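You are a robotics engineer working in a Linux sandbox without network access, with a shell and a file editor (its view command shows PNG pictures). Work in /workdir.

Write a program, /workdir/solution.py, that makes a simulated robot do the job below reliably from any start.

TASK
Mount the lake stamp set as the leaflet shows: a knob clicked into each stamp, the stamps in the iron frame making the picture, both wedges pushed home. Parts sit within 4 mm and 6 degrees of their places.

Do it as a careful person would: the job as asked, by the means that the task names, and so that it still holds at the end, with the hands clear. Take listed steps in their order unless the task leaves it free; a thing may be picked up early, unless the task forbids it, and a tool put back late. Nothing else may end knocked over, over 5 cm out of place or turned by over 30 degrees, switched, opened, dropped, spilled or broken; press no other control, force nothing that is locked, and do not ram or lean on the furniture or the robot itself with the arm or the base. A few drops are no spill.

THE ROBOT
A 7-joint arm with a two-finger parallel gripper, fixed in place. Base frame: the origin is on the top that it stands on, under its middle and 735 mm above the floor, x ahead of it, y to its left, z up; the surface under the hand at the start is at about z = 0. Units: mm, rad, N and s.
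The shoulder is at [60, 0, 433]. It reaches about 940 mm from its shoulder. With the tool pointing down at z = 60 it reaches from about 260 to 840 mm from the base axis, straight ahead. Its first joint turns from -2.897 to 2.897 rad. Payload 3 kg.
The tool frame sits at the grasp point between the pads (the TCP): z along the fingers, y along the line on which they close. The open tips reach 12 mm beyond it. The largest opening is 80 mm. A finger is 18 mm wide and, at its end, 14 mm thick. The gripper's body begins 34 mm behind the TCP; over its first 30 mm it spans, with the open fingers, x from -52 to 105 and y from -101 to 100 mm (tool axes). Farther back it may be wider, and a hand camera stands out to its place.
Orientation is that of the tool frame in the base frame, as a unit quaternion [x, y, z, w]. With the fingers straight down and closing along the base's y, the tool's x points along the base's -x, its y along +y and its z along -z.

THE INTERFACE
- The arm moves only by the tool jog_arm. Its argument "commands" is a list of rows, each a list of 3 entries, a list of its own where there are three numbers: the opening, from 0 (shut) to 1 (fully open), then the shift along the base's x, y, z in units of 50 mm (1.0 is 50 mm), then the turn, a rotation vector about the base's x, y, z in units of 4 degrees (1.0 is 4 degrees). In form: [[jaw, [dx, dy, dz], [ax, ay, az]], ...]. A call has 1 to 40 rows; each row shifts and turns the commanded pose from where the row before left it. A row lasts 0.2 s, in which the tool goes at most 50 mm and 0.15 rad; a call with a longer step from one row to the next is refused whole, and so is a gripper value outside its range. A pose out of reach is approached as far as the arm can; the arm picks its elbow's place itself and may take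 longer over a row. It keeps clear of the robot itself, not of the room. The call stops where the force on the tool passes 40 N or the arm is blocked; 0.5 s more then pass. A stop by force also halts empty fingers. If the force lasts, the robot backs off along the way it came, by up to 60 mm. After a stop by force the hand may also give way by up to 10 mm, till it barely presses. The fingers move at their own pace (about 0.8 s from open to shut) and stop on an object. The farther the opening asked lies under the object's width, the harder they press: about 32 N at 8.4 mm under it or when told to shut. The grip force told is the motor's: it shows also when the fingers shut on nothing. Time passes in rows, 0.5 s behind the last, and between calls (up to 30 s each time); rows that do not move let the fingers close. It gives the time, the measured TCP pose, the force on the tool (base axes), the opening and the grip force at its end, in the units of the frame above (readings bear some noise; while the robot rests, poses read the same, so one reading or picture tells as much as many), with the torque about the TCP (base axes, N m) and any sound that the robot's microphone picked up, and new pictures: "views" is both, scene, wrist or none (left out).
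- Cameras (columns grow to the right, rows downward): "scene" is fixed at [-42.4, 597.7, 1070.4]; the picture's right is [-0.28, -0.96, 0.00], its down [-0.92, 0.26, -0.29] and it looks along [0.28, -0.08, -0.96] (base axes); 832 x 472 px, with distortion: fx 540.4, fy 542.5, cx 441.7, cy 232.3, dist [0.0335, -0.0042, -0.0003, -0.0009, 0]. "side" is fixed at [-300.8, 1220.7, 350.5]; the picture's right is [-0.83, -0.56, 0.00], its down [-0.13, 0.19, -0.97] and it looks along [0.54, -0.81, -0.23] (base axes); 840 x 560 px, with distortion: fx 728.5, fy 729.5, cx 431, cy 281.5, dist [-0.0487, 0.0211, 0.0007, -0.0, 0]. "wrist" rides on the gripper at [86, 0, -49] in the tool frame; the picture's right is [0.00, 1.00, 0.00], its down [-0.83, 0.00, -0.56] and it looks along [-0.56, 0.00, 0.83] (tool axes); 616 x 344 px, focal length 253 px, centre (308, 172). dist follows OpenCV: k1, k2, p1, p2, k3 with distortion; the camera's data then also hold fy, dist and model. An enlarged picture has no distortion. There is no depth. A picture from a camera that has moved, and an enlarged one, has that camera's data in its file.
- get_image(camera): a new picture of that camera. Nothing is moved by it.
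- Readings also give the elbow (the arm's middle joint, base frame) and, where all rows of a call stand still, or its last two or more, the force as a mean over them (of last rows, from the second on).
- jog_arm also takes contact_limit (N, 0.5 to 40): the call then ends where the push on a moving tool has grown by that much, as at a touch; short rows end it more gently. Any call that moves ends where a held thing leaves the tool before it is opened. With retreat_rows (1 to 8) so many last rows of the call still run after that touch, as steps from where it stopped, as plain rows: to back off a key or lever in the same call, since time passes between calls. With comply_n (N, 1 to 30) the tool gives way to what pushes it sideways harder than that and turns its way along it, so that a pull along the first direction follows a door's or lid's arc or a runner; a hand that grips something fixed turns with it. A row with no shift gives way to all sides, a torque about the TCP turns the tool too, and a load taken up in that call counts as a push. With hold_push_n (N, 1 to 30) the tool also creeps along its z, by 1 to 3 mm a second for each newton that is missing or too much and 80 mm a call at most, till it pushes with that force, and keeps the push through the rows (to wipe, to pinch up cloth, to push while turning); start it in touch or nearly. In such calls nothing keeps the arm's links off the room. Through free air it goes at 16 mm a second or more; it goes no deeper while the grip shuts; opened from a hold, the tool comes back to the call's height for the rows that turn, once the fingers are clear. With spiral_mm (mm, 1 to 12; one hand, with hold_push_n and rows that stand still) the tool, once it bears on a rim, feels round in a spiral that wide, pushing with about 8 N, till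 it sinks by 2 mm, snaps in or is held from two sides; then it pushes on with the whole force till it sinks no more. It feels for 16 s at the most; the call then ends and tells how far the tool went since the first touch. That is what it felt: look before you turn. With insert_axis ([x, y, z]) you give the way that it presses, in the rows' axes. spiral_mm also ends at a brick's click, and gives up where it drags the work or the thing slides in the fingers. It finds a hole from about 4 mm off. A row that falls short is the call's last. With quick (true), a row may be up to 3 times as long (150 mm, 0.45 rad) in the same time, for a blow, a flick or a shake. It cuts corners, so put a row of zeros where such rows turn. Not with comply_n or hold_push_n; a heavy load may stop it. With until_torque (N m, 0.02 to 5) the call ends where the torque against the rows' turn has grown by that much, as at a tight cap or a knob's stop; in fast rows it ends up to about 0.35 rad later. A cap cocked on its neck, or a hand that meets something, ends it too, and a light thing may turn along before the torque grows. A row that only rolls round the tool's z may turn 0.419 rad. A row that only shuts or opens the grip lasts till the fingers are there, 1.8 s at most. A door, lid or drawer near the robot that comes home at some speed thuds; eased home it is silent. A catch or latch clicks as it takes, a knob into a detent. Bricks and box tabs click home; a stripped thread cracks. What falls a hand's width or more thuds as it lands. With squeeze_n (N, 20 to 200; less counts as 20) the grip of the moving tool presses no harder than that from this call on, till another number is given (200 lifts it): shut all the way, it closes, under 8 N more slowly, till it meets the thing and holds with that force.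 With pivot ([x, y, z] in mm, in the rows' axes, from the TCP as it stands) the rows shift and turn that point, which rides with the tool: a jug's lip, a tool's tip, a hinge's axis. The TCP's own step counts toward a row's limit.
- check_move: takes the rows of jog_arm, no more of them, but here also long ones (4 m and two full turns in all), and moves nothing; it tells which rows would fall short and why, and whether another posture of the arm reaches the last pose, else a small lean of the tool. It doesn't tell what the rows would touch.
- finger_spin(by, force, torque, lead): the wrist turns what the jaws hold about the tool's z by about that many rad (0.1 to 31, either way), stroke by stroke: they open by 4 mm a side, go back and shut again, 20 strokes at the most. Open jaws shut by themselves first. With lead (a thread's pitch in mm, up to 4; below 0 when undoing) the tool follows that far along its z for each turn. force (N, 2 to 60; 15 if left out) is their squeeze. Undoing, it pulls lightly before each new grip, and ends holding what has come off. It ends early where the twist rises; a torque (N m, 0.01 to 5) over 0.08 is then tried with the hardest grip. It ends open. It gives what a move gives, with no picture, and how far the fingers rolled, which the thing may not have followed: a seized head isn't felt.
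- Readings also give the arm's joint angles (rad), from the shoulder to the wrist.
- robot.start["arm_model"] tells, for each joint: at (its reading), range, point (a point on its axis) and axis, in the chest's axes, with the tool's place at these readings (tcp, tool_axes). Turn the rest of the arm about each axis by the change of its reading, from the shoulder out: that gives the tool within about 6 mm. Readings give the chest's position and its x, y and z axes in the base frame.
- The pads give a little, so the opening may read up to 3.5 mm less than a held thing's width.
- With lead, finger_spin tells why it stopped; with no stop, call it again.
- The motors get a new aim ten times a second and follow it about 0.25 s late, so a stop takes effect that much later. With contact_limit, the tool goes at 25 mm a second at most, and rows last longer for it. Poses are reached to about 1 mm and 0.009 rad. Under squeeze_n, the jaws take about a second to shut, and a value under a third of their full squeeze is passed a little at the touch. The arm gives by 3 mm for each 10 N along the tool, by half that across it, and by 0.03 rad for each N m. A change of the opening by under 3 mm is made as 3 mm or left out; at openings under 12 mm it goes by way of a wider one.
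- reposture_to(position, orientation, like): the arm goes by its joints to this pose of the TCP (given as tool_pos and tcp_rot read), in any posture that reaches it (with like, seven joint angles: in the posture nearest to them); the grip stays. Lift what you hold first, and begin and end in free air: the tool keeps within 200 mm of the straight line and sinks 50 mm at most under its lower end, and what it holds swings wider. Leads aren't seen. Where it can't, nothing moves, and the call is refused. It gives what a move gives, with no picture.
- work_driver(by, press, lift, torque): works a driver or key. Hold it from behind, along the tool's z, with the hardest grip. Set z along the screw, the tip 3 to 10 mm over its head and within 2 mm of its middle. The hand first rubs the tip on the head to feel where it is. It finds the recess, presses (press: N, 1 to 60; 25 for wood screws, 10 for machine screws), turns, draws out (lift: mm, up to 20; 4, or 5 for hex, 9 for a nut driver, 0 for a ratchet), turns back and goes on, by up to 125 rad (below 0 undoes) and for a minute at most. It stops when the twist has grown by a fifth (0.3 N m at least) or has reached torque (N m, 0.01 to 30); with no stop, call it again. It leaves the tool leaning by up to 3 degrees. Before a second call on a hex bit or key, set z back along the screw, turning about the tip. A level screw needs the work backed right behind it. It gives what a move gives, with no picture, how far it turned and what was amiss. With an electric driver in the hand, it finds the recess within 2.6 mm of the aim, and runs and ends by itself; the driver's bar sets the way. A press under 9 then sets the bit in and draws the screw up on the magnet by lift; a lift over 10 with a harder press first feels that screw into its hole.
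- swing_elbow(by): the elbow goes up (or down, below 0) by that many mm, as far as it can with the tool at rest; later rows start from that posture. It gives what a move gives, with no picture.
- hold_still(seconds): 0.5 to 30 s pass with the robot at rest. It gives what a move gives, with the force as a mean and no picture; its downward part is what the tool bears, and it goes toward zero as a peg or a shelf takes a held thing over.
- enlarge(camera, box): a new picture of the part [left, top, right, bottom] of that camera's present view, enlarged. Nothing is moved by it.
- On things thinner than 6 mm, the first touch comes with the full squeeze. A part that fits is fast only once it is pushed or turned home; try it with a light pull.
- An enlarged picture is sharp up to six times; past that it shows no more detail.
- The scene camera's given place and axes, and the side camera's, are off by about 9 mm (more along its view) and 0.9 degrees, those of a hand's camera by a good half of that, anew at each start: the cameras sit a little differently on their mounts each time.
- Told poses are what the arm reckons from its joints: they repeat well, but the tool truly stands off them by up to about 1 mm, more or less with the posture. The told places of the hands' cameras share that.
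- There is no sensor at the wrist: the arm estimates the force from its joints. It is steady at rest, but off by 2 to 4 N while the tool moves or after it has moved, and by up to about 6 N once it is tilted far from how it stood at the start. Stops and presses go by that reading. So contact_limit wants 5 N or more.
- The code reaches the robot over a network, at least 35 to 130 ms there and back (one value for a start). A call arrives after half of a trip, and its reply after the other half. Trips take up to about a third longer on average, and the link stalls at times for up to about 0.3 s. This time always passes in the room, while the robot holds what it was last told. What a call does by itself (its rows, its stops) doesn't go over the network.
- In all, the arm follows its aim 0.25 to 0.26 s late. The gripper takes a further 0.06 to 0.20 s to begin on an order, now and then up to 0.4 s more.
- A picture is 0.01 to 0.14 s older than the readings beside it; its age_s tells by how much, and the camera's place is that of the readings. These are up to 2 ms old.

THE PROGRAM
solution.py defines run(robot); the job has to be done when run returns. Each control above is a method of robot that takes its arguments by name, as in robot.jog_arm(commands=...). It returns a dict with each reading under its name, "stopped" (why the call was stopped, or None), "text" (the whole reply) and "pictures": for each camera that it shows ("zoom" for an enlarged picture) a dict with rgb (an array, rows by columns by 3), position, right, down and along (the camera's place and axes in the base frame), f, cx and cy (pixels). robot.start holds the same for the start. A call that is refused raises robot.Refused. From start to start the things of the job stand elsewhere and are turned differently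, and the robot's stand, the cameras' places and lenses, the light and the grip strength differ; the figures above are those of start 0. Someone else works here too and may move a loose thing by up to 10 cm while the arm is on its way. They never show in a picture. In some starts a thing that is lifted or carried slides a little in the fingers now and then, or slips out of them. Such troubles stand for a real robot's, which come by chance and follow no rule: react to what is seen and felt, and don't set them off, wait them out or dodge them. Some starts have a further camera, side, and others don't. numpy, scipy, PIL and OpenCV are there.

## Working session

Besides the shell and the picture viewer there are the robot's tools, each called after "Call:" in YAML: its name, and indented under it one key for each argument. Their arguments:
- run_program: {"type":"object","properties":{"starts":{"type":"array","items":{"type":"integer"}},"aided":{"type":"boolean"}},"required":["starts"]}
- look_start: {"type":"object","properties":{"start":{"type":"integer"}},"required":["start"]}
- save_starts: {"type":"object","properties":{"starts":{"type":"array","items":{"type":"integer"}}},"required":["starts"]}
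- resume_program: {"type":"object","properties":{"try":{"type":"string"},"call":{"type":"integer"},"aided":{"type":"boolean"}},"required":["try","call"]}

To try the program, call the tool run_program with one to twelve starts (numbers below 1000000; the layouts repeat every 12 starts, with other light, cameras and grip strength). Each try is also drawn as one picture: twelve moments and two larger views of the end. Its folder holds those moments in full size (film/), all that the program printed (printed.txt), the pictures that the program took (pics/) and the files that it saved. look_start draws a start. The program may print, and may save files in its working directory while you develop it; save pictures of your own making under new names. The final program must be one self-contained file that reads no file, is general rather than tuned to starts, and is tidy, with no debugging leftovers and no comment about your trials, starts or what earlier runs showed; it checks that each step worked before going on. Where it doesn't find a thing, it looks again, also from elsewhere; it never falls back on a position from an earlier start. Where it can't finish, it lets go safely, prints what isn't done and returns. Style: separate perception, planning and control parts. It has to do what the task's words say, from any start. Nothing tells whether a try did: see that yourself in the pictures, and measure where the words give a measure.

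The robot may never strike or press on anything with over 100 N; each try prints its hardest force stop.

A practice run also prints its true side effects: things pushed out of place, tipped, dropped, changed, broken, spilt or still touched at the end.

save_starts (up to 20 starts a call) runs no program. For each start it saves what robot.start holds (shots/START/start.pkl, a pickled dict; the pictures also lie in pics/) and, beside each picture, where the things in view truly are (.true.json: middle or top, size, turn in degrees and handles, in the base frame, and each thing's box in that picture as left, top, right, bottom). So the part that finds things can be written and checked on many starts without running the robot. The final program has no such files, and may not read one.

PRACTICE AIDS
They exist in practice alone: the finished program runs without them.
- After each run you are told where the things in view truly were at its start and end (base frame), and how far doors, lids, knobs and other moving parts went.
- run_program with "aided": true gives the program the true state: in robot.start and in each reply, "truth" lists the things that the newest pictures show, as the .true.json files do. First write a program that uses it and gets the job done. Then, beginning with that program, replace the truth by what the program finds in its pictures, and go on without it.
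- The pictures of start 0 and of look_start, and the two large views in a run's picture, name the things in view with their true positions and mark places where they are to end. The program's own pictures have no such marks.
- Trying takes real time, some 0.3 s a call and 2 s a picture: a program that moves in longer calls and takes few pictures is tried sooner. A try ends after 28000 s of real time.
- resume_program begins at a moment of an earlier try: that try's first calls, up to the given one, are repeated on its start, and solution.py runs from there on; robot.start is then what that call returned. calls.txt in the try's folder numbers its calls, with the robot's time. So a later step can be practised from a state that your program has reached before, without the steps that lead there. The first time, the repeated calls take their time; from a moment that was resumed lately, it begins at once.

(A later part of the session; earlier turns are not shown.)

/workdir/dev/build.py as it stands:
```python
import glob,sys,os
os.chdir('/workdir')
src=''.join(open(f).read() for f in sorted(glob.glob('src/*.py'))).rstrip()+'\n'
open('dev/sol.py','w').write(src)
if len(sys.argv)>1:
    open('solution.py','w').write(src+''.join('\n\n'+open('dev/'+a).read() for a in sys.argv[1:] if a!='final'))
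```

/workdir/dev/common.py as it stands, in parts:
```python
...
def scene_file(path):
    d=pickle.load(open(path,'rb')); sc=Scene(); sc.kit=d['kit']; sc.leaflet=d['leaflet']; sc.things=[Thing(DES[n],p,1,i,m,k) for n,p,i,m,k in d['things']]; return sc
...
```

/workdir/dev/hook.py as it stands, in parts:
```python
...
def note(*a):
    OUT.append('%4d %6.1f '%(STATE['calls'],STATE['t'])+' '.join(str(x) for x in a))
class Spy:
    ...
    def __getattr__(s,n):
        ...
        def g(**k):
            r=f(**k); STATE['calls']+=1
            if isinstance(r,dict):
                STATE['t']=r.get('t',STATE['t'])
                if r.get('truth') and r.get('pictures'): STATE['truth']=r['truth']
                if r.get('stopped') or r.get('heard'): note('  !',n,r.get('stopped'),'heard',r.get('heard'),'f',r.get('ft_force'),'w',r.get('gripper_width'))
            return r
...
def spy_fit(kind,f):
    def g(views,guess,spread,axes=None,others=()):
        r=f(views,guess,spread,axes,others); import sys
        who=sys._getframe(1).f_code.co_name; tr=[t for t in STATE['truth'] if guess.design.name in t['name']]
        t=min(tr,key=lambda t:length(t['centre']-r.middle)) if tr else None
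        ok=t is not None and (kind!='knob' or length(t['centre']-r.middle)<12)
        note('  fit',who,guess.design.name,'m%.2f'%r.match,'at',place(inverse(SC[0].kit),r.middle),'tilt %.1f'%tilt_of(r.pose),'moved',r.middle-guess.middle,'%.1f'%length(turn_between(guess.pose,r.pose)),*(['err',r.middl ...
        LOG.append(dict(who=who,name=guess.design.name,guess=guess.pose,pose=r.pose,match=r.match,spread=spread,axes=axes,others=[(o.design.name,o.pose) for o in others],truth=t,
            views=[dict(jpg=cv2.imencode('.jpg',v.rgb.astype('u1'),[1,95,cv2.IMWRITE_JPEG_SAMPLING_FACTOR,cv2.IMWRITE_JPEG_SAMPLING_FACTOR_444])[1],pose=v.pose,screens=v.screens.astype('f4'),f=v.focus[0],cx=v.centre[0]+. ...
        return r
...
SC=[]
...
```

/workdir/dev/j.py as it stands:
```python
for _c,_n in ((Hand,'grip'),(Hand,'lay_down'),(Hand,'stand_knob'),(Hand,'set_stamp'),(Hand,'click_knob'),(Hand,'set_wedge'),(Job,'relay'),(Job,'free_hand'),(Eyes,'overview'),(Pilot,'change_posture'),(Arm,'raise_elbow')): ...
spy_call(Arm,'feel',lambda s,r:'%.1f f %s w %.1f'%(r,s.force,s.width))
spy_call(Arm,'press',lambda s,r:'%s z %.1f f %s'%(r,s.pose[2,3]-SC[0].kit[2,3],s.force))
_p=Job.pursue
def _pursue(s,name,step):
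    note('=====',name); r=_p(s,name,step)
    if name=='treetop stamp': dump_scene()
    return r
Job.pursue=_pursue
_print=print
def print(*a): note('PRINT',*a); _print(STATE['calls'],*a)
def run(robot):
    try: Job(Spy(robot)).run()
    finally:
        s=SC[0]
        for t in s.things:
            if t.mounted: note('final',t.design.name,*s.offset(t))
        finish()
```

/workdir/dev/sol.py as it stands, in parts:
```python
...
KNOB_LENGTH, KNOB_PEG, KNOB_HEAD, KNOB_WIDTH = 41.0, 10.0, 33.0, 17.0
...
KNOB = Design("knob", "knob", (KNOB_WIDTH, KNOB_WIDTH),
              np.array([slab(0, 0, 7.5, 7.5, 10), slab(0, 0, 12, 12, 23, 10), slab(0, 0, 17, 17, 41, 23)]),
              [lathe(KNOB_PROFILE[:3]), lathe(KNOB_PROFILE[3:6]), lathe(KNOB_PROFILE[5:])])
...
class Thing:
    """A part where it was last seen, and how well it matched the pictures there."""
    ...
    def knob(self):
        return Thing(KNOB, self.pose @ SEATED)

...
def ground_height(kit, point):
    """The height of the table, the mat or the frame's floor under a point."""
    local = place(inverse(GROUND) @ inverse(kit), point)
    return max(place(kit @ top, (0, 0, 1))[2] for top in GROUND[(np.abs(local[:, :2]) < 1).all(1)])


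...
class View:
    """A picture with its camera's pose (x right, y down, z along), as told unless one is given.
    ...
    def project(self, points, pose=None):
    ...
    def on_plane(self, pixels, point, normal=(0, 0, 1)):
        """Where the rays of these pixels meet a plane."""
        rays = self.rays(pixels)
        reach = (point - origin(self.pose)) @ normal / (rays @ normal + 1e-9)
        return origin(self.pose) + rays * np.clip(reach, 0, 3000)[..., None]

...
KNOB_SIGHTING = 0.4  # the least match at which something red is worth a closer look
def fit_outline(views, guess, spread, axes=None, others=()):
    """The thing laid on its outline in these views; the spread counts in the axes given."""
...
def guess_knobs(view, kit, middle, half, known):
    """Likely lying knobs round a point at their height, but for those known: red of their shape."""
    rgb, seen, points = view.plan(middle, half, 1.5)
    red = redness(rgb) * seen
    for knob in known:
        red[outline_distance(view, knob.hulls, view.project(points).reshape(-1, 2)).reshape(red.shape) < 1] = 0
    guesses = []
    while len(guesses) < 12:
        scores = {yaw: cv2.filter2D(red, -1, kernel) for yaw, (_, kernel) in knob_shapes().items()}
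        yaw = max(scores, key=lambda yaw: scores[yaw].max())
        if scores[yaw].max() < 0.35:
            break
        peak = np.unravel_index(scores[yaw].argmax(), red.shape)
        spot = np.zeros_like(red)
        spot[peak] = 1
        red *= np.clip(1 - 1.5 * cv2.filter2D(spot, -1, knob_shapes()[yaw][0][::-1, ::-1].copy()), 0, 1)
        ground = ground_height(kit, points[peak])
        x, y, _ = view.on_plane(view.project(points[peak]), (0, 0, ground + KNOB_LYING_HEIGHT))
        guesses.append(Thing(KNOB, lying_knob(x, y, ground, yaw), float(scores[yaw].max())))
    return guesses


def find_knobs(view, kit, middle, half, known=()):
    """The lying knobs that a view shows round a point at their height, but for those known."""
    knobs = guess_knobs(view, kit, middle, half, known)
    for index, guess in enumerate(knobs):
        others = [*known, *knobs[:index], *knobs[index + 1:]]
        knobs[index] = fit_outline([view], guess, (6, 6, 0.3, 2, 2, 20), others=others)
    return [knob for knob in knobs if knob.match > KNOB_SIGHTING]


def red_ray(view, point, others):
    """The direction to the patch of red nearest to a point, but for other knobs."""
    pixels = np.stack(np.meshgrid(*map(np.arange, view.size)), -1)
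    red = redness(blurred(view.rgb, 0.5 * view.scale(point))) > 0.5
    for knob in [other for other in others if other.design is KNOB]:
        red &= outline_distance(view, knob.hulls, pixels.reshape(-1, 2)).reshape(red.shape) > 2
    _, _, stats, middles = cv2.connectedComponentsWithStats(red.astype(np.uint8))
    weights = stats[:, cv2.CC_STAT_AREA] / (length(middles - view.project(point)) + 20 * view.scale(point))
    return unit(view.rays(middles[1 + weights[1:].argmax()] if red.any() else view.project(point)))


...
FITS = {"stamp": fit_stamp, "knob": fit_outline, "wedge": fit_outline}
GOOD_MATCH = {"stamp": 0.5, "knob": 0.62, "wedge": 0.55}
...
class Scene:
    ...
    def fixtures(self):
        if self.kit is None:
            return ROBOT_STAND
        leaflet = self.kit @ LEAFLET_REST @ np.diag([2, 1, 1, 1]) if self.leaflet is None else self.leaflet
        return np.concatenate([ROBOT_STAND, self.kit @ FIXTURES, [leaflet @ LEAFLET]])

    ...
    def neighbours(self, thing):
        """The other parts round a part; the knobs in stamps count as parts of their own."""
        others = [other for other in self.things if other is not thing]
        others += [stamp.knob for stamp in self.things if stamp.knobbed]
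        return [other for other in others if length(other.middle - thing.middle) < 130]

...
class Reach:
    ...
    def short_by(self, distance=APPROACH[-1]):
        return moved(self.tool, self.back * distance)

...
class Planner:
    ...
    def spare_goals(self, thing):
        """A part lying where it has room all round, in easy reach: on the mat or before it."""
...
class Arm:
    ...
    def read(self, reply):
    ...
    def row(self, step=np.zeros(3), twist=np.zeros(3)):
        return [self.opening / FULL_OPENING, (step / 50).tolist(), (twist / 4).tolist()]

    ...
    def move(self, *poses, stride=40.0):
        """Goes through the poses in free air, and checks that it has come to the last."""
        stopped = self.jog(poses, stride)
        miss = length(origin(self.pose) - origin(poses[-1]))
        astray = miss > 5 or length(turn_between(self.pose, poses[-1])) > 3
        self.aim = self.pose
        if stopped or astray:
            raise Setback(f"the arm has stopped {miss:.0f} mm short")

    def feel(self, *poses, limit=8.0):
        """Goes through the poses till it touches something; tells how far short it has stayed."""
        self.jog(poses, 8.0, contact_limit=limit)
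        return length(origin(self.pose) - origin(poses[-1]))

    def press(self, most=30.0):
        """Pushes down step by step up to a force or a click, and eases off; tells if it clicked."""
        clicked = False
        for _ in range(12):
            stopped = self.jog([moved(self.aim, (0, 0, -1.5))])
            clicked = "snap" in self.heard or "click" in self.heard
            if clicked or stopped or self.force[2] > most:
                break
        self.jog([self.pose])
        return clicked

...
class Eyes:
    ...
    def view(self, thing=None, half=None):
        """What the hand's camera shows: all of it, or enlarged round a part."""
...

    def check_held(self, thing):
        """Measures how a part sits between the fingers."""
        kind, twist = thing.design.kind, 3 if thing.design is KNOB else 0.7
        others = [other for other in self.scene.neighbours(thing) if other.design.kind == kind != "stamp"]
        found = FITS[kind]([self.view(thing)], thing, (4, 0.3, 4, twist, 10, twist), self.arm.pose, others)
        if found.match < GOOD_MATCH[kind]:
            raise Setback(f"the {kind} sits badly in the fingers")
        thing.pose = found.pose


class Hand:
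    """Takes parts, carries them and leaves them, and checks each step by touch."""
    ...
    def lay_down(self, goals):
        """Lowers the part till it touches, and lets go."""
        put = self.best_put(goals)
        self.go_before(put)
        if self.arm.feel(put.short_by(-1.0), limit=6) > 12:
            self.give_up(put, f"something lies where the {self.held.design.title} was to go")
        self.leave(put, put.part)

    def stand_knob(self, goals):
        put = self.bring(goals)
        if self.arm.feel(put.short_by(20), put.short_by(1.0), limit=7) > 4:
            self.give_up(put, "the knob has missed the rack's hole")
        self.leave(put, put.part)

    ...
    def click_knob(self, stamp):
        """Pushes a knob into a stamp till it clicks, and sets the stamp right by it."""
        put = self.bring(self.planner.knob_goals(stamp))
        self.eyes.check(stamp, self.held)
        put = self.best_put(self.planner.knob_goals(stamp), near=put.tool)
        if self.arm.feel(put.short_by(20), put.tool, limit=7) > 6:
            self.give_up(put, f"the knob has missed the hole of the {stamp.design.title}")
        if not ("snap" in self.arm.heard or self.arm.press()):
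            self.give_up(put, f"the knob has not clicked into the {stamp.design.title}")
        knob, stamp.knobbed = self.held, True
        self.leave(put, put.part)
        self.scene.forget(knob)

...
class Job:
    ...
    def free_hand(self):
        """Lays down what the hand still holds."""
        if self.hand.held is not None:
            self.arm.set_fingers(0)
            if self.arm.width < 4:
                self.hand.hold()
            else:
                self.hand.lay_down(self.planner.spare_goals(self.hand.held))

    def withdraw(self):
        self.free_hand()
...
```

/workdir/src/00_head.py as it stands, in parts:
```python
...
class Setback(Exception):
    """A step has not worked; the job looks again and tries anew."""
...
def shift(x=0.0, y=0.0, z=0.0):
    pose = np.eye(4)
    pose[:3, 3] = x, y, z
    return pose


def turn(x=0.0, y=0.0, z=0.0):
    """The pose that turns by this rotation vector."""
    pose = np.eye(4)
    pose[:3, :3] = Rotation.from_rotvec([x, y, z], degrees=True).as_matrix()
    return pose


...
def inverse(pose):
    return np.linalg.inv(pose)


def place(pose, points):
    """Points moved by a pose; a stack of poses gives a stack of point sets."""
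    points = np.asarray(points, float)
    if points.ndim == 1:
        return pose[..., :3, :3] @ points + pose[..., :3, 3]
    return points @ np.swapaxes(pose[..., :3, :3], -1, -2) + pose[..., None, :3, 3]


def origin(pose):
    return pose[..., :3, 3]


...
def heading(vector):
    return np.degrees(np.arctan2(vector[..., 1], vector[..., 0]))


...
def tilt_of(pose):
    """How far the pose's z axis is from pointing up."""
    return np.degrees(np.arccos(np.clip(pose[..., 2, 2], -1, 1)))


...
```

Call:
resume_program:
  try: "013_start6"
  call: 482
  aided: true

```text
start 6: the program ran to its end; ended at 828 s after 8 calls; force stops 0; side effects: none; picture: runs/014_start6/film.png
truly, at the start (base frame, mm): treetop stamp middle [743.0, 341.0, 16.0], turned -134.0 degrees; cloud stamp middle [586.0, 356.0, 16.0], turned -64.0 degrees; bird stamp middle [237.0, -25.0, 16.0], turned 135.0 degrees; trunk stamp middle [413.0, -35.0, 16.0], turned 45.0 degrees; hillside stamp middle [349.0, 233.0, 10.0], turned -62.0 degrees; peak stamp middle [778.0, 286.0, 16.0], turned 125.0 degrees; ripple stamp middle [304.0, -78.0, 16.0], turned 135.0 degrees; shore stamp middle [296.0, 57.0, 16.0], turned 172.0 degrees; bay stamp middle [660.0, 184.0, 16.0], turned 151.0 degrees; short wedge middle [458.0, -154.0, 39.0], turned -135.0 degrees; long wedge middle [433.0, 175.0, 39.0], turned -135.0 degrees; stamp knob middle [644.0, 265.0, 13.0], turned 151.0 degrees; stamp knob middle [728.0, 232.0, 13.0], turned -141.0 degrees; stamp knob middle [628.0, 60.0, 13.0], turned 164.0 degrees; stamp knob middle [520.0, -56.0, 13.0], turned -5.0 degrees; stamp knob middle [606.0, -19.0, 13.0], turned -66.0 degrees
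truly, at the end (base frame, mm): treetop stamp middle [588.0, 96.0, 21.0], turned -135.0 degrees; cloud stamp middle [550.0, 58.0, 21.0], turned -135.0 degrees; bird stamp middle [516.0, 23.0, 21.0], turned -135.0 degrees; trunk stamp middle [413.0, -35.0, 16.0], turned 45.0 degrees; hillside stamp middle [349.0, 233.0, 10.0], turned -62.0 degrees; peak stamp middle [778.0, 286.0, 16.0], turned 125.0 degrees; ripple stamp middle [304.0, -78.0, 16.0], turned 135.0 degrees; shore stamp middle [296.0, 57.0, 16.0], turned 172.0 degrees; bay stamp middle [660.0, 184.0, 16.0], turned 151.0 degrees; short wedge middle [458.0, -154.0, 39.0], turned -135.0 degrees; long wedge middle [434.0, 175.0, 39.0], turned -135.0 degrees; stamp knob middle [522.0, 343.0, 10.0], turned -140.0 degrees; stamp knob middle [760.0, 151.0, 29.0], turned 134.0 degrees; stamp knob middle [628.0, 60.0, 13.0], turned 164.0 degrees; stamp knob middle [520.0, -56.0, 13.0], turned -5.0 degrees; stamp knob middle [606.0, -19.0, 13.0], turned -66.0 degrees
[756.9, 156.2, 50.2]
802.3 [756.9, 155.7, 55.3] [0.0, -3.2, -0.7] 15.4 None None []
803.1 [758.7, 157.8, 55.2] [0.0, -3.3, -0.2] 15.4 None None []
806.0 [757.2, 157.1, 41.2] [-0.9, -2.1, 1.8] 15.4 None stopped in row 5: it sank and bears again, or is held from two sides; the commanded pose is now the measured one []
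807.0 [757.3, 157.1, 41.2] [-0.5, -2.3, 1.2] 15.4 None None []
824.0 [757.1, 156.8, 41.1] [-1.9, -2.8, 8.9] 15.4 None None []
824.9 [757.2, 156.8, 41.1] [-1.8, -2.8, 8.8] 15.4 None None []
826.5 [757.0, 156.8, 41.0] [-1.2, -2.2, 0.4] 32.3 None None []
827.8 [755.3, 157.0, 96.6] [-0.4, -2.1, -0.4] 32.3 None None []
[{'name': 'stamp knob', 'centre': [522.0, 343.0, 10.0], 'size': [17.0, 17.0, 41.0], 'yaw': -140.0, 'tilt': 71, 'foot_top_z': [-7.0, 27.0]}]
```

Call:
resume_program:
  try: "013_start6"
  call: 315
  aided: true

```text
start 6: the program ran to its end; ended at 558 s after 8 calls; force stops 0; side effects: none; picture: runs/015_start6/film.png
truly, at the start (base frame, mm): treetop stamp middle [743.0, 341.0, 16.0], turned -134.0 degrees; cloud stamp middle [586.0, 356.0, 16.0], turned -64.0 degrees; bird stamp middle [237.0, -25.0, 16.0], turned 135.0 degrees; trunk stamp middle [413.0, -35.0, 16.0], turned 45.0 degrees; hillside stamp middle [349.0, 233.0, 10.0], turned -62.0 degrees; peak stamp middle [778.0, 286.0, 16.0], turned 125.0 degrees; ripple stamp middle [304.0, -78.0, 16.0], turned 135.0 degrees; shore stamp middle [296.0, 57.0, 16.0], turned 172.0 degrees; bay stamp middle [660.0, 184.0, 16.0], turned 151.0 degrees; short wedge middle [458.0, -154.0, 39.0], turned -135.0 degrees; long wedge middle [433.0, 175.0, 39.0], turned -135.0 degrees; stamp knob middle [644.0, 265.0, 13.0], turned 151.0 degrees; stamp knob middle [728.0, 232.0, 13.0], turned -141.0 degrees; stamp knob middle [628.0, 60.0, 13.0], turned 164.0 degrees; stamp knob middle [520.0, -56.0, 13.0], turned -5.0 degrees; stamp knob middle [606.0, -19.0, 13.0], turned -66.0 degrees
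truly, at the end (base frame, mm): treetop stamp middle [563.0, 103.0, 21.0], turned -133.0 degrees; cloud stamp middle [540.0, 52.0, 21.0], turned -133.0 degrees; bird stamp middle [509.0, 17.0, 21.0], turned -134.0 degrees; trunk stamp middle [413.0, -35.0, 16.0], turned 45.0 degrees; hillside stamp middle [349.0, 233.0, 10.0], turned -62.0 degrees; peak stamp middle [778.0, 286.0, 16.0], turned 125.0 degrees; ripple stamp middle [304.0, -78.0, 16.0], turned 135.0 degrees; shore stamp middle [296.0, 57.0, 16.0], turned 172.0 degrees; bay stamp middle [660.0, 184.0, 16.0], turned 151.0 degrees; short wedge middle [458.0, -154.0, 39.0], turned -135.0 degrees; long wedge middle [433.0, 175.0, 39.0], turned -135.0 degrees; stamp knob middle [585.0, 87.0, 18.0], turned -37.0 degrees; stamp knob middle [728.0, 232.0, 13.0], turned -141.0 degrees; stamp knob middle [628.0, 60.0, 13.0], turned 164.0 degrees; stamp knob middle [520.0, -56.0, 13.0], turned -5.0 degrees; stamp knob middle [606.0, -19.0, 13.0], turned -66.0 degrees
[589.7, 94.2, 69.0]
518.3 [589.1, 93.9, 73.4] [0.4, -1.1, -0.6] 15.6 None None []
519.0 [591.3, 95.7, 73.8] [-0.1, -1.5, -0.6] 15.6 None None []
536.4 [591.3, 97.0, 65.8] [0.6, -1.7, 7.8] 15.6 None None []
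537.4 [591.3, 97.1, 65.8] [0.5, -1.5, 7.7] 15.6 None None []
554.1 [591.3, 97.3, 59.6] [2.5, 0.5, 8.5] 15.6 None None []
555.1 [591.2, 97.2, 59.6] [2.3, 0.4, 8.6] 15.6 None None []
556.6 [591.1, 97.2, 59.6] [0.4, -1.1, 0.8] 31.7 None None []
558.0 [589.2, 96.3, 115.7] [0.1, -1.8, -1.5] 31.7 None None []
[{'name': 'stamp knob', 'centre': [585.0, 87.0, 18.0], 'size': [17.0, 17.0, 41.0], 'yaw': -37.0, 'tilt': 81, 'foot_top_z': [5.0, 32.0]}]
```

```bash
cd /workdir && ls runs/013_start6/pics | grep -E "^(32|33|41|42)" | tr '\n' ' '; sed -n '/319  525.1 free_hand/,/704.8/p' runs/013_start6/notes.txt | grep fit | cut -c1-170;  python3 -c "
import cv2,numpy as np,glob
f=sorted(glob.glob('/workdir/runs/013_start6/pics/3[23]*_wrist.png'))[:2]
cv2.imwrite('/workdir/dev/a.png',np.hstack([cv2.imread(x) for x in f])); print(f)"
```

```text
322_zoom.json 322_zoom.png 325_zoom.json 325_zoom.png 331_zoom.json 331_zoom.png 337_zoom.json 337_zoom.png 410_wrist.json 410_wrist.png 421_wrist.json 421_wrist.png 425_wrist.json 425_wrist.png 429_zoom.json 429_zoom.png  389  634.1   fit inspect knob m0.00 at [ 731.1 -128.8  -14.9] tilt 53.2 moved [  6.2   1.3 -22.3] 28.5 #38
 423  704.8   fit inspect knob m0.70 at [-140.1  -35.5   26.4] tilt 25.6 moved [ 6.5 -2.8 13. ] 63.7 err [ 4.6 -0.8  0.3] #39Traceback (most recent call last):
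  File "<string>", line 4, in <module>
    cv2.imwrite('/workdir/dev/a.png',np.hstack([cv2.imread(x) for x in f])); print(f)
                                     ~~~~~~~~~^^^^^^^^^^^^^^^^^^^^^^^^^^^^
    return _nx.concatenate(arrs, 1, dtype=dtype, casting=casting)
           ~~~~~~~~~~~~~~~^^^^^^^^^^^^^^^^^^^^^^^^^^^^^^^^^^^^^^^
ValueError: need at least one array to concatenate
```

View /workdir/dev/a.png

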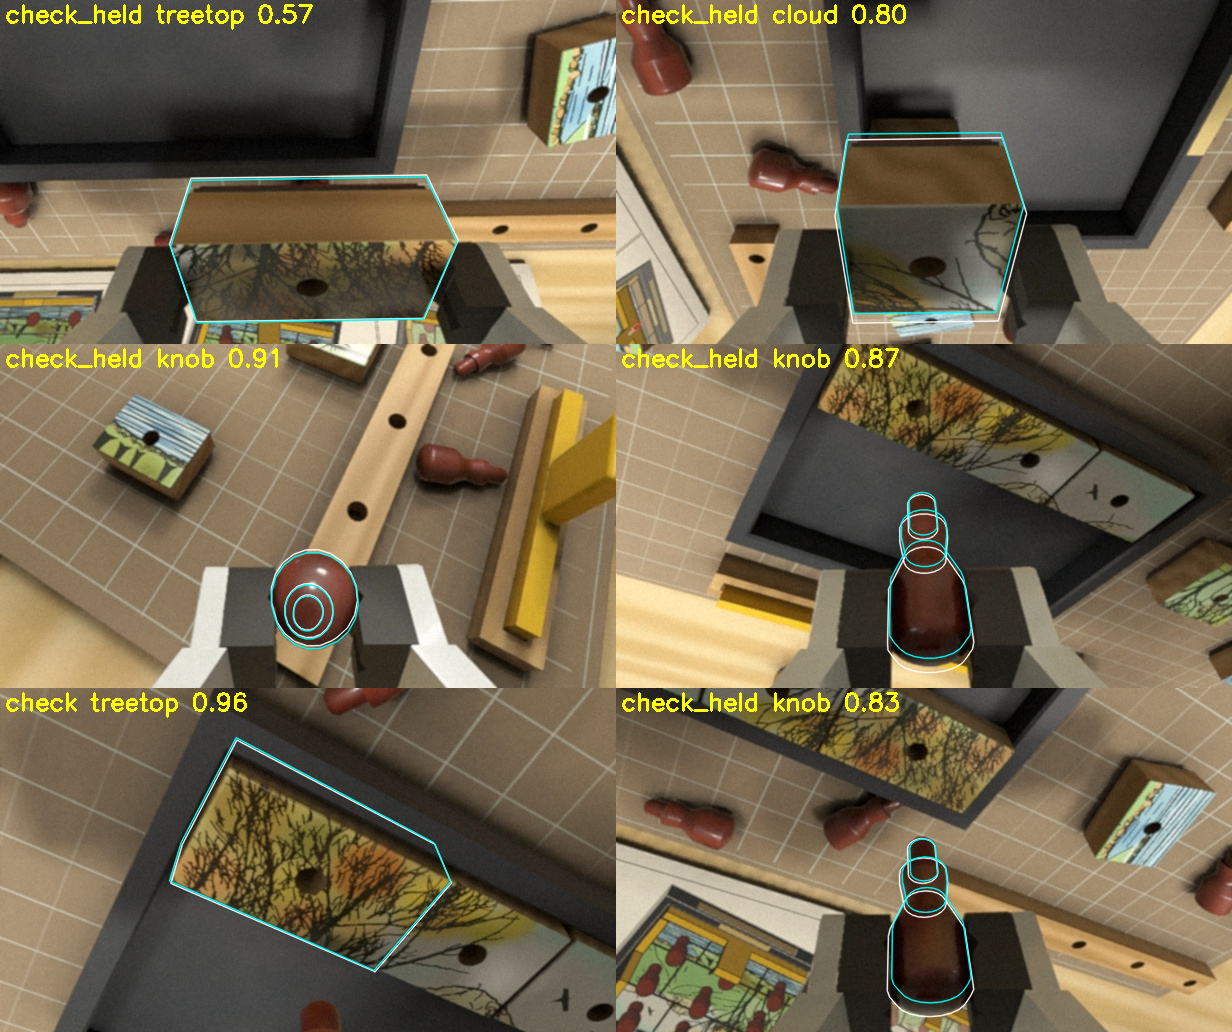

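```bash
cd /workdir && ls runs/013_start6/pics | grep wrist.png | tr '\n' ' '; awk 'NR<=324 && !/check_move/' runs/013_start6/calls.txt | wc -l
```

```text
000_wrist.png 007_wrist.png 011_wrist.png 016_wrist.png 020_wrist.png 025_wrist.png 031_wrist.png 036_wrist.png 041_wrist.png 045_wrist.png 050_wrist.png 055_wrist.png 060_wrist.png 065_wrist.png 069_wrist.png 075_wrist.png 080_wrist.png 256_wrist.png 364_wrist.png 368_wrist.png 372_wrist.png 376_wrist.png 380_wrist.png 385_wrist.png 389_wrist.png 393_wrist.png 397_wrist.png 401_wrist.png 406_wrist.png 410_wrist.png 421_wrist.png 425_wrist.png 445_wrist.png 449_wrist.png 460_wrist.png 512_wrist.png 586_wrist.png 242
```

```bash
cd /workdir && python3 -c "
import cv2,numpy as np
f=['/workdir/runs/013_start6/pics/%d_wrist.png'%i for i in (256,364,368,460)]
I=[cv2.imread(x) for x in f]
cv2.imwrite('/workdir/dev/a.png',np.vstack([np.hstack(I[:2]),np.hstack(I[2:])]))"
```

```text
(no output)
```

View /workdir/dev/a.png

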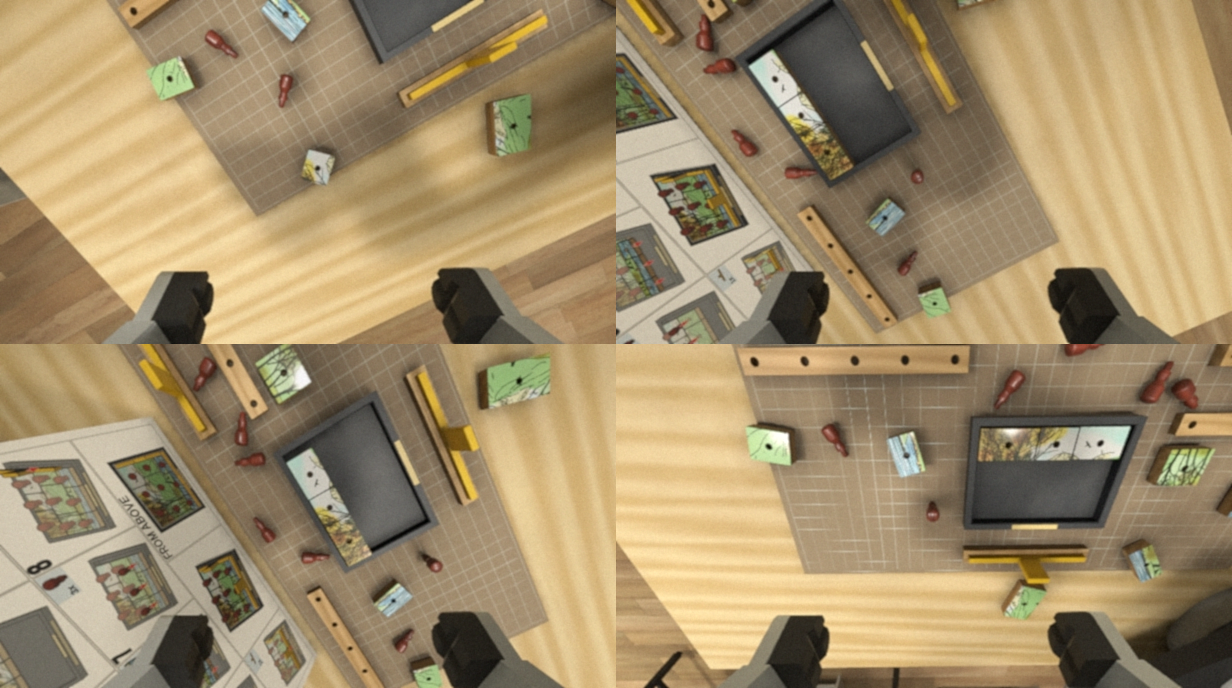

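```bash
cd /workdir && cat > dev/ed.py <<'E'
import os; os.chdir('/workdir')
def sub(f,a,b,n=1):
    f=f if '/' in f else [os.path.join('src',x) for x in os.listdir('src') if x.startswith(f)][0]
    s=open(f).read(); assert a in s,(f,a); open(f,'w').write(s.replace(a,b,n))
def between(f,a,b,new):
    f=f if '/' in f else [os.path.join('src',x) for x in os.listdir('src') if x.startswith(f)][0]
    s=open(f).read(); i=s.index(a); j=s.index(b,i) if b else len(s); open(f,'w').write(s[:i]+new+s[j:])
E
cd dev && python3 - <<'E'
from ed import *
sub('24','scores[yaw].max() < 0.35','scores[yaw].max() < 0.28')
between('24','def find_knobs','def red_ray','''def find_knobs(view, kit, middle, half, known=()):
    """The knobs that a view shows round a point at their height, but for those known."""
    knobs = guess_knobs(view, kit, middle, half, known)
    for index, guess in enumerate(knobs):
        others = [*known, *knobs[:index], *knobs[index + 1:]]
        knobs[index] = fit_outline([view], guess, (6, 6, 0.3, 2, 2, 20), others=others)
        if knobs[index].match < 0.6:
            ground = ground_height(kit, guess.middle)
            x, y, _ = view.on_plane(view.project(guess.middle), (0, 0, ground + KNOB_LENGTH / 2))
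            upright = fit_outline([view], Thing(KNOB, shift(x, y, ground)), (8, 8, 1, 2, 2, 1), others=others)
            knobs[index] = max(knobs[index], upright, key=lambda knob: knob.match)
    return [knob for knob in knobs if knob.match > KNOB_SIGHTING]


''')
between('64','    def check_held',None,'''    def check_held(self, thing):
        """Measures how a part sits between the fingers. One view leaves a knob's distance unsure,
        so a knob is taken to slide only up or down."""
        kind, axes = thing.design.kind, shift(*origin(self.arm.pose)) @ turn(z=heading(self.arm.pose[:3, 1]))
        spread = (0.3, 0.12, 4, 0.6, 0.6, 0.6) if thing.design is KNOB else (0.3, 4, 4, 10, 0.7, 0.7)
        others = [other for other in self.scene.neighbours(thing) if other.design.kind == kind != "stamp"]
        found = FITS[kind]([self.view(thing)], thing, spread, axes, others)
        if found.match < GOOD_MATCH[kind] - 0.1:
            raise Setback(f"the {thing.design.title} sits badly in the fingers")
        thing.pose = found.pose
''')
sub('60','''    def press(self''','''    def feel_for_hole(self):
        """Feels round for a hole under what the hand holds, and sinks it in."""
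        self.read(self.robot.jog_arm(commands=[self.row()] * 5, hold_push_n=10, spiral_mm=4,
                                     insert_axis=[0, 0, -1]))
        self.aim = self.pose

    def press(self''')
sub('66','''        if self.arm.feel(put.short_by(20), put.short_by(1.0), limit=7) > 4:
            self.give_up''','''        if self.arm.feel(put.short_by(20), put.short_by(1.0), limit=7) > 2.5:
            self.arm.feel_for_hole()
        if abs(self.arm.pose[2, 3] - put.tool[2, 3]) > 4.5:
            self.give_up''')
sub('66','''put.tool, limit=7) > 6:''','''put.tool, limit=7) > 7.5:''')
sub('80','''            else:
                self.hand.lay_down(self.planner.spare_goals(self.hand.held))
''','''            else:
                self.hand.lay_down(self.planner.spare_goals(self.hand.held))
''')
sub('dev/hook.py',"*(['err',r.middle-t['centre']] if ok else [])","*(['err',r.middle-t['centre'],'tt',t.get('tilt')] if ok else []),*(['SLIDE',(t['centre']-guess.middle)@axes[:3,:3]] if ok and who=='check_held' else [])")
sub('dev/j.py',"(Hand,'grip'),","(Hand,'grip'),(Arm,'feel_for_hole'),")
E
python3 build.py hook.py j.py; cat > t2.py <<'E'
from common import *
import re
run=sys.argv[1]; sc=scene_file(f'../runs/{run}/scene.pkl')
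for f in sorted(glob.glob(f'../runs/{run}/pics/*_wrist.png'))[8:]:
    d=json.load(open(f[:-4]+'.json')); d=d.get('camera',d)
    if f.endswith('000_wrist.png'): continue
    d['rgb']=cv2.imread(f)[...,::-1]; v=View(d,None,sc.fixtures()); m=v.on_plane(v.centre,(0,0,13.4))
    print(f[-13:-10],[(tuple(place(inverse(sc.kit),k.middle)[:2].round().astype(int).tolist()),int(tilt_of(k.pose)),round(k.match,2)) for k in find_knobs(v,sc.kit,m,240) if k.match<.65 or tilt_of(k.pose)<30])
E
cat ../runs/013_start6/pics/364_wrist.json | head -c 500; python3 t2.py 013_start6
```

```text
{"position": [504.5, 204.8, 354.9], "right": [-0.2519, 0.9677, -0.0028], "down": [0.9387, 0.2451, 0.2421], "along": [0.2351, 0.0583, -0.9703], "f": 252.9, "cx": 308.0, "cy": 172.0, "age_s": 0.117}041 [((305, 112), 8, 0.49)]
045 []
050 [((-64, 94), 81, 0.56)]
055 []
060 []
065 []
069 []
075 []
080 []
256 []
364 [((2, 138), 81, 0.49), ((-141, -42), 1, 0.82)]
368 [((-144, -46), 3, 0.56)]
372 []
376 []
380 []
385 []
389 []
393 [((-139, -47), 2, 0.75)]
397 []
401 [((-139, -42), 0, 0.83)]
406 [((94, 83), 5, 0.55)]
410 []
421 []
425 [((729, -133), 81, 0.44)]
445 []
449 []
460 [((-134, -41), 1, 0.82)]
512 []
586 []
```

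Call:
run_program:
  starts: [6]
  aided: true

```text
start 6: the program ran to its end; ended at 1813 s after 1084 calls; force stops 1, the hardest at 40 N; side effects: none; picture: runs/016_start6/film.png
truly, at the start (base frame, mm): treetop stamp middle [743.0, 341.0, 16.0], turned -134.0 degrees; cloud stamp middle [586.0, 356.0, 16.0], turned -64.0 degrees; bird stamp middle [237.0, -25.0, 16.0], turned 135.0 degrees; trunk stamp middle [413.0, -35.0, 16.0], turned 45.0 degrees; hillside stamp middle [349.0, 233.0, 10.0], turned -62.0 degrees; peak stamp middle [778.0, 286.0, 16.0], turned 125.0 degrees; ripple stamp middle [304.0, -78.0, 16.0], turned 135.0 degrees; shore stamp middle [296.0, 57.0, 16.0], turned 172.0 degrees; bay stamp middle [660.0, 184.0, 16.0], turned 151.0 degrees; short wedge middle [458.0, -154.0, 39.0], turned -135.0 degrees; long wedge middle [433.0, 175.0, 39.0], turned -135.0 degrees; stamp knob middle [644.0, 265.0, 13.0], turned 151.0 degrees; stamp knob middle [728.0, 232.0, 13.0], turned -141.0 degrees; stamp knob middle [628.0, 60.0, 13.0], turned 164.0 degrees; stamp knob middle [520.0, -56.0, 13.0], turned -5.0 degrees; stamp knob middle [606.0, -19.0, 13.0], turned -66.0 degrees
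truly, at the end (base frame, mm): treetop stamp middle [588.0, 94.0, 21.0], turned -135.0 degrees; cloud stamp middle [536.0, 312.0, 16.0], turned -54.0 degrees; bird stamp middle [237.0, -25.0, 16.0], turned 135.0 degrees; trunk stamp middle [413.0, -35.0, 16.0], turned 45.0 degrees; hillside stamp middle [349.0, 233.0, 10.0], turned -62.0 degrees; peak stamp middle [778.0, 286.0, 16.0], turned 125.0 degrees; ripple stamp middle [304.0, -78.0, 16.0], turned 135.0 degrees; shore stamp middle [296.0, 57.0, 16.0], turned 172.0 degrees; bay stamp middle [660.0, 184.0, 16.0], turned 151.0 degrees; short wedge middle [458.0, -154.0, 39.0], turned -135.0 degrees; long wedge middle [433.0, 175.0, 39.0], turned -135.0 degrees; stamp knob middle [644.0, 265.0, 13.0], turned 151.0 degrees; stamp knob middle [728.0, 232.0, 13.0], turned -141.0 degrees; stamp knob middle [628.0, 60.0, 13.0], turned 164.0 degrees; stamp knob middle [520.0, -56.0, 13.0], turned -5.0 degrees; stamp knob middle [606.0, -19.0, 13.0], turned -66.0 degrees
219 cloud stamp: the arm has stopped 0 mm short
364 cloud stamp: no cloud stamp is in sight
481 cloud stamp: no cloud stamp is in sight
601 cloud stamp: the camera cannot be brought there
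726 cloud stamp: no cloud stamp is in sight
843 cloud stamp: the camera cannot be brought there
966 cloud stamp: no cloud stamp is in sight
1083 cloud stamp: the camera cannot be brought there
1084 Not done: cloud stamp, bird stamp, treetop knob, cloud knob, bird knob, trunk stamp, hillside stamp, peak stamp, trunk knob, hillside knob, peak knob, ripple stamp, shore stamp, bay stamp, ripple knob, shore knob, bay knob, short wedge, long wedge
```

```bash
cd /workdir && sed -n '/===== cloud stamp/,$p' runs/016_start6/notes.txt | grep -v "overview  $\|raise_elbow\|change_posture" | cut -c1-220 | head -30; grep -n "jog_arm stopped\|reposture" runs/016_start6/notes.txt | cut -c1-250; ls runs/016_start6/pics | grep wrist.png | sed -n '17,22p' | tr '\n' ' '; python3 -c "
import cv2,numpy as np,glob
f=sorted(glob.glob('/workdir/runs/016_start6/pics/[0-9][0-9][0-9]_wrist.png'))[17:21]
I=[cv2.imread(x) for x in f]; I[0]=cv2.resize(I[0][86:258,154:462],(616,344),interpolation=cv2.INTER_CUBIC)
cv2.imwrite('/workdir/dev/a.png',np.vstack([np.hstack(I[:2]),np.hstack(I[2:])]))"
```

```text
 212  337.9 ===== cloud stamp
 212  337.9 grip cloud cost 0.8 open 49.0 tilt 0
 216  342.4   fit check cloud m0.95 at [-235.8 -143.2   15.3] tilt 0.1 moved [ 0.1 -0.1  0. ] 0.1 err [-0.4  0.   0.3] tt 0 #23
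 216  342.4 feel  
 217  345.5    feel -> 0.5 f [ 0.6 -1.3 -0.3] w 48.6
 219  348.9   ! jog_arm stopped in row 5: the held thing left the tool; the commanded pose is now the measured one heard None f [0.2, -1.2, -0.6] w 0.0
 219  348.9 PRINT cloud stamp: the arm has stopped 0 mm short
 219  348.9 free_hand
 275  429.9   SETBACK in overview the camera cannot be brought there
 337  541.5   fit inspect knob m0.00 at [ 731.4 -126.3  -11.6] tilt 80.1 moved [  5.1   0.9 -19. ] 53.1 #24
 344  566.3   fit inspect knob m0.56 at [-168.5 -157.5   16.8] tilt 66.7 moved [-3.9  7.   3.3] 14.8 #25
 351  582.8   fit inspect knob m0.76 at [-179.4 -150.6   18.4] tilt 75.6 moved [-1.4  2.3  5. ] 6.4 #26
 357  593.7   fit inspect knob m0.64 at [-170.5 -135.2   21.4] tilt 54.4 moved [-3.4  7.5  8. ] 28.4 #27
 364  611.8   fit inspect knob m0.25 at [-172.2 -159.9   13.7] tilt 47.5 moved [  2.1 -10.8   6.3] 34.5 #28
 364  611.8 PRINT cloud stamp: no cloud stamp is in sight
 364  611.8 free_hand
 419  697.8   SETBACK in overview the camera cannot be brought there
 481  810.2   fit inspect knob m0.00 at [ 733.8 -127.8  -13.6] tilt 55.8 moved [  5.8   1.  -21. ] 41.4 #29
 481  810.2 PRINT cloud stamp: no cloud stamp is in sight
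 481  810.2 free_hand
 488  820.6   ! jog_arm stopped in row 6: the force on the tool passed its limit at 40 N (the readings are from after the stop); the commanded pose is now the measured one heard None f [0.0, -0.5, -0.7] w 79.6
 488  820.6   SETBACK in overview the camera cannot be brought there
 539  899.1   SETBACK in overview the camera cannot be brought there
 601 1010.0 PRINT cloud stamp: the camera cannot be brought there
 601 1010.0 free_hand
 656 1091.1   SETBACK in overview the camera cannot be brought there
 720 1206.3   fit inspect knob m0.46 at [ 667.2 -134.    26.3] tilt 4.3 moved [0.4 0.6 5.9] 5.5 #30
 726 1217.7   fit inspect knob m0.00 at [ 725.8 -132.2  -14.4] tilt 20.6 moved [  5.3   5.2 -21.8] 67.5 #31
 726 1217.7 PRINT cloud stamp: no cloud stamp is in sight
 726 1217.7 free_hand
47: 219  348.9   ! jog_arm stopped in row 5: the held thing left the tool; the commanded pose is now the measured one heard None f [0.2, -1.2, -0.6] w 0.0
131: 488  820.6   ! jog_arm stopped in row 6: the force on the tool passed its limit at 40 N (the readings are from after the stop); the commanded pose is now the measured one heard None f [0.0, -0.5, -0.7] w 79.6
080_wrist.png 1001_wrist.png 1005_wrist.png 1009_wrist.png 1013_wrist.png 1031_wrist.png 
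```

View /workdir/dev/a.png

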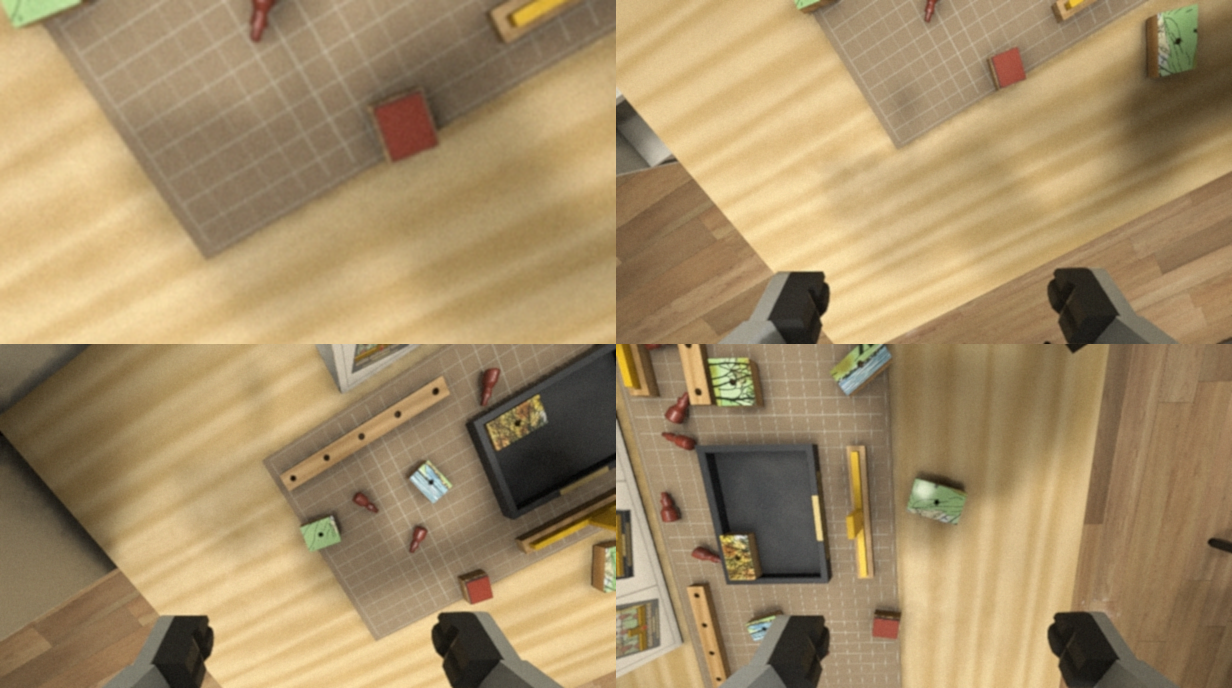

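```bash
cd /workdir/dev && python3 - <<'E'
from ed import *
sub('dev/hook.py',"'w',r.get('gripper_width'))","'w',r.get('gripper_width'),'at',place(inverse(SC[0].kit),r['tool_pos']) if SC[0].kit is not None else '')")
sub('dev/hook.py',"note('  !',n,r.get('stopped'),","note('  !',n,str(r.get('stopped'))[:50],")
sub('dev/j.py',"def print(*a): note('PRINT',*a); _print(STATE['calls'],*a)","""def print(*a):
    note('PRINT',*a); _print(STATE['calls'],str(a[0])[:70])
    if 'in sight' in a[0]: raise KeyboardInterrupt""")
sub('dev/j.py',"    finally:","    except KeyboardInterrupt: pass\n    finally:")
sub('60','''        if stopped or astray:
            raise Setback(f"the arm has stopped {miss:.0f} mm short")''','''        if stopped or astray:
            raise Setback(self.stopped.split(";")[0] if stopped else f"the arm has stayed {miss:.0f} mm short")''')
E
python3 build.py hook.py j.py
```

```text
(no output)
```

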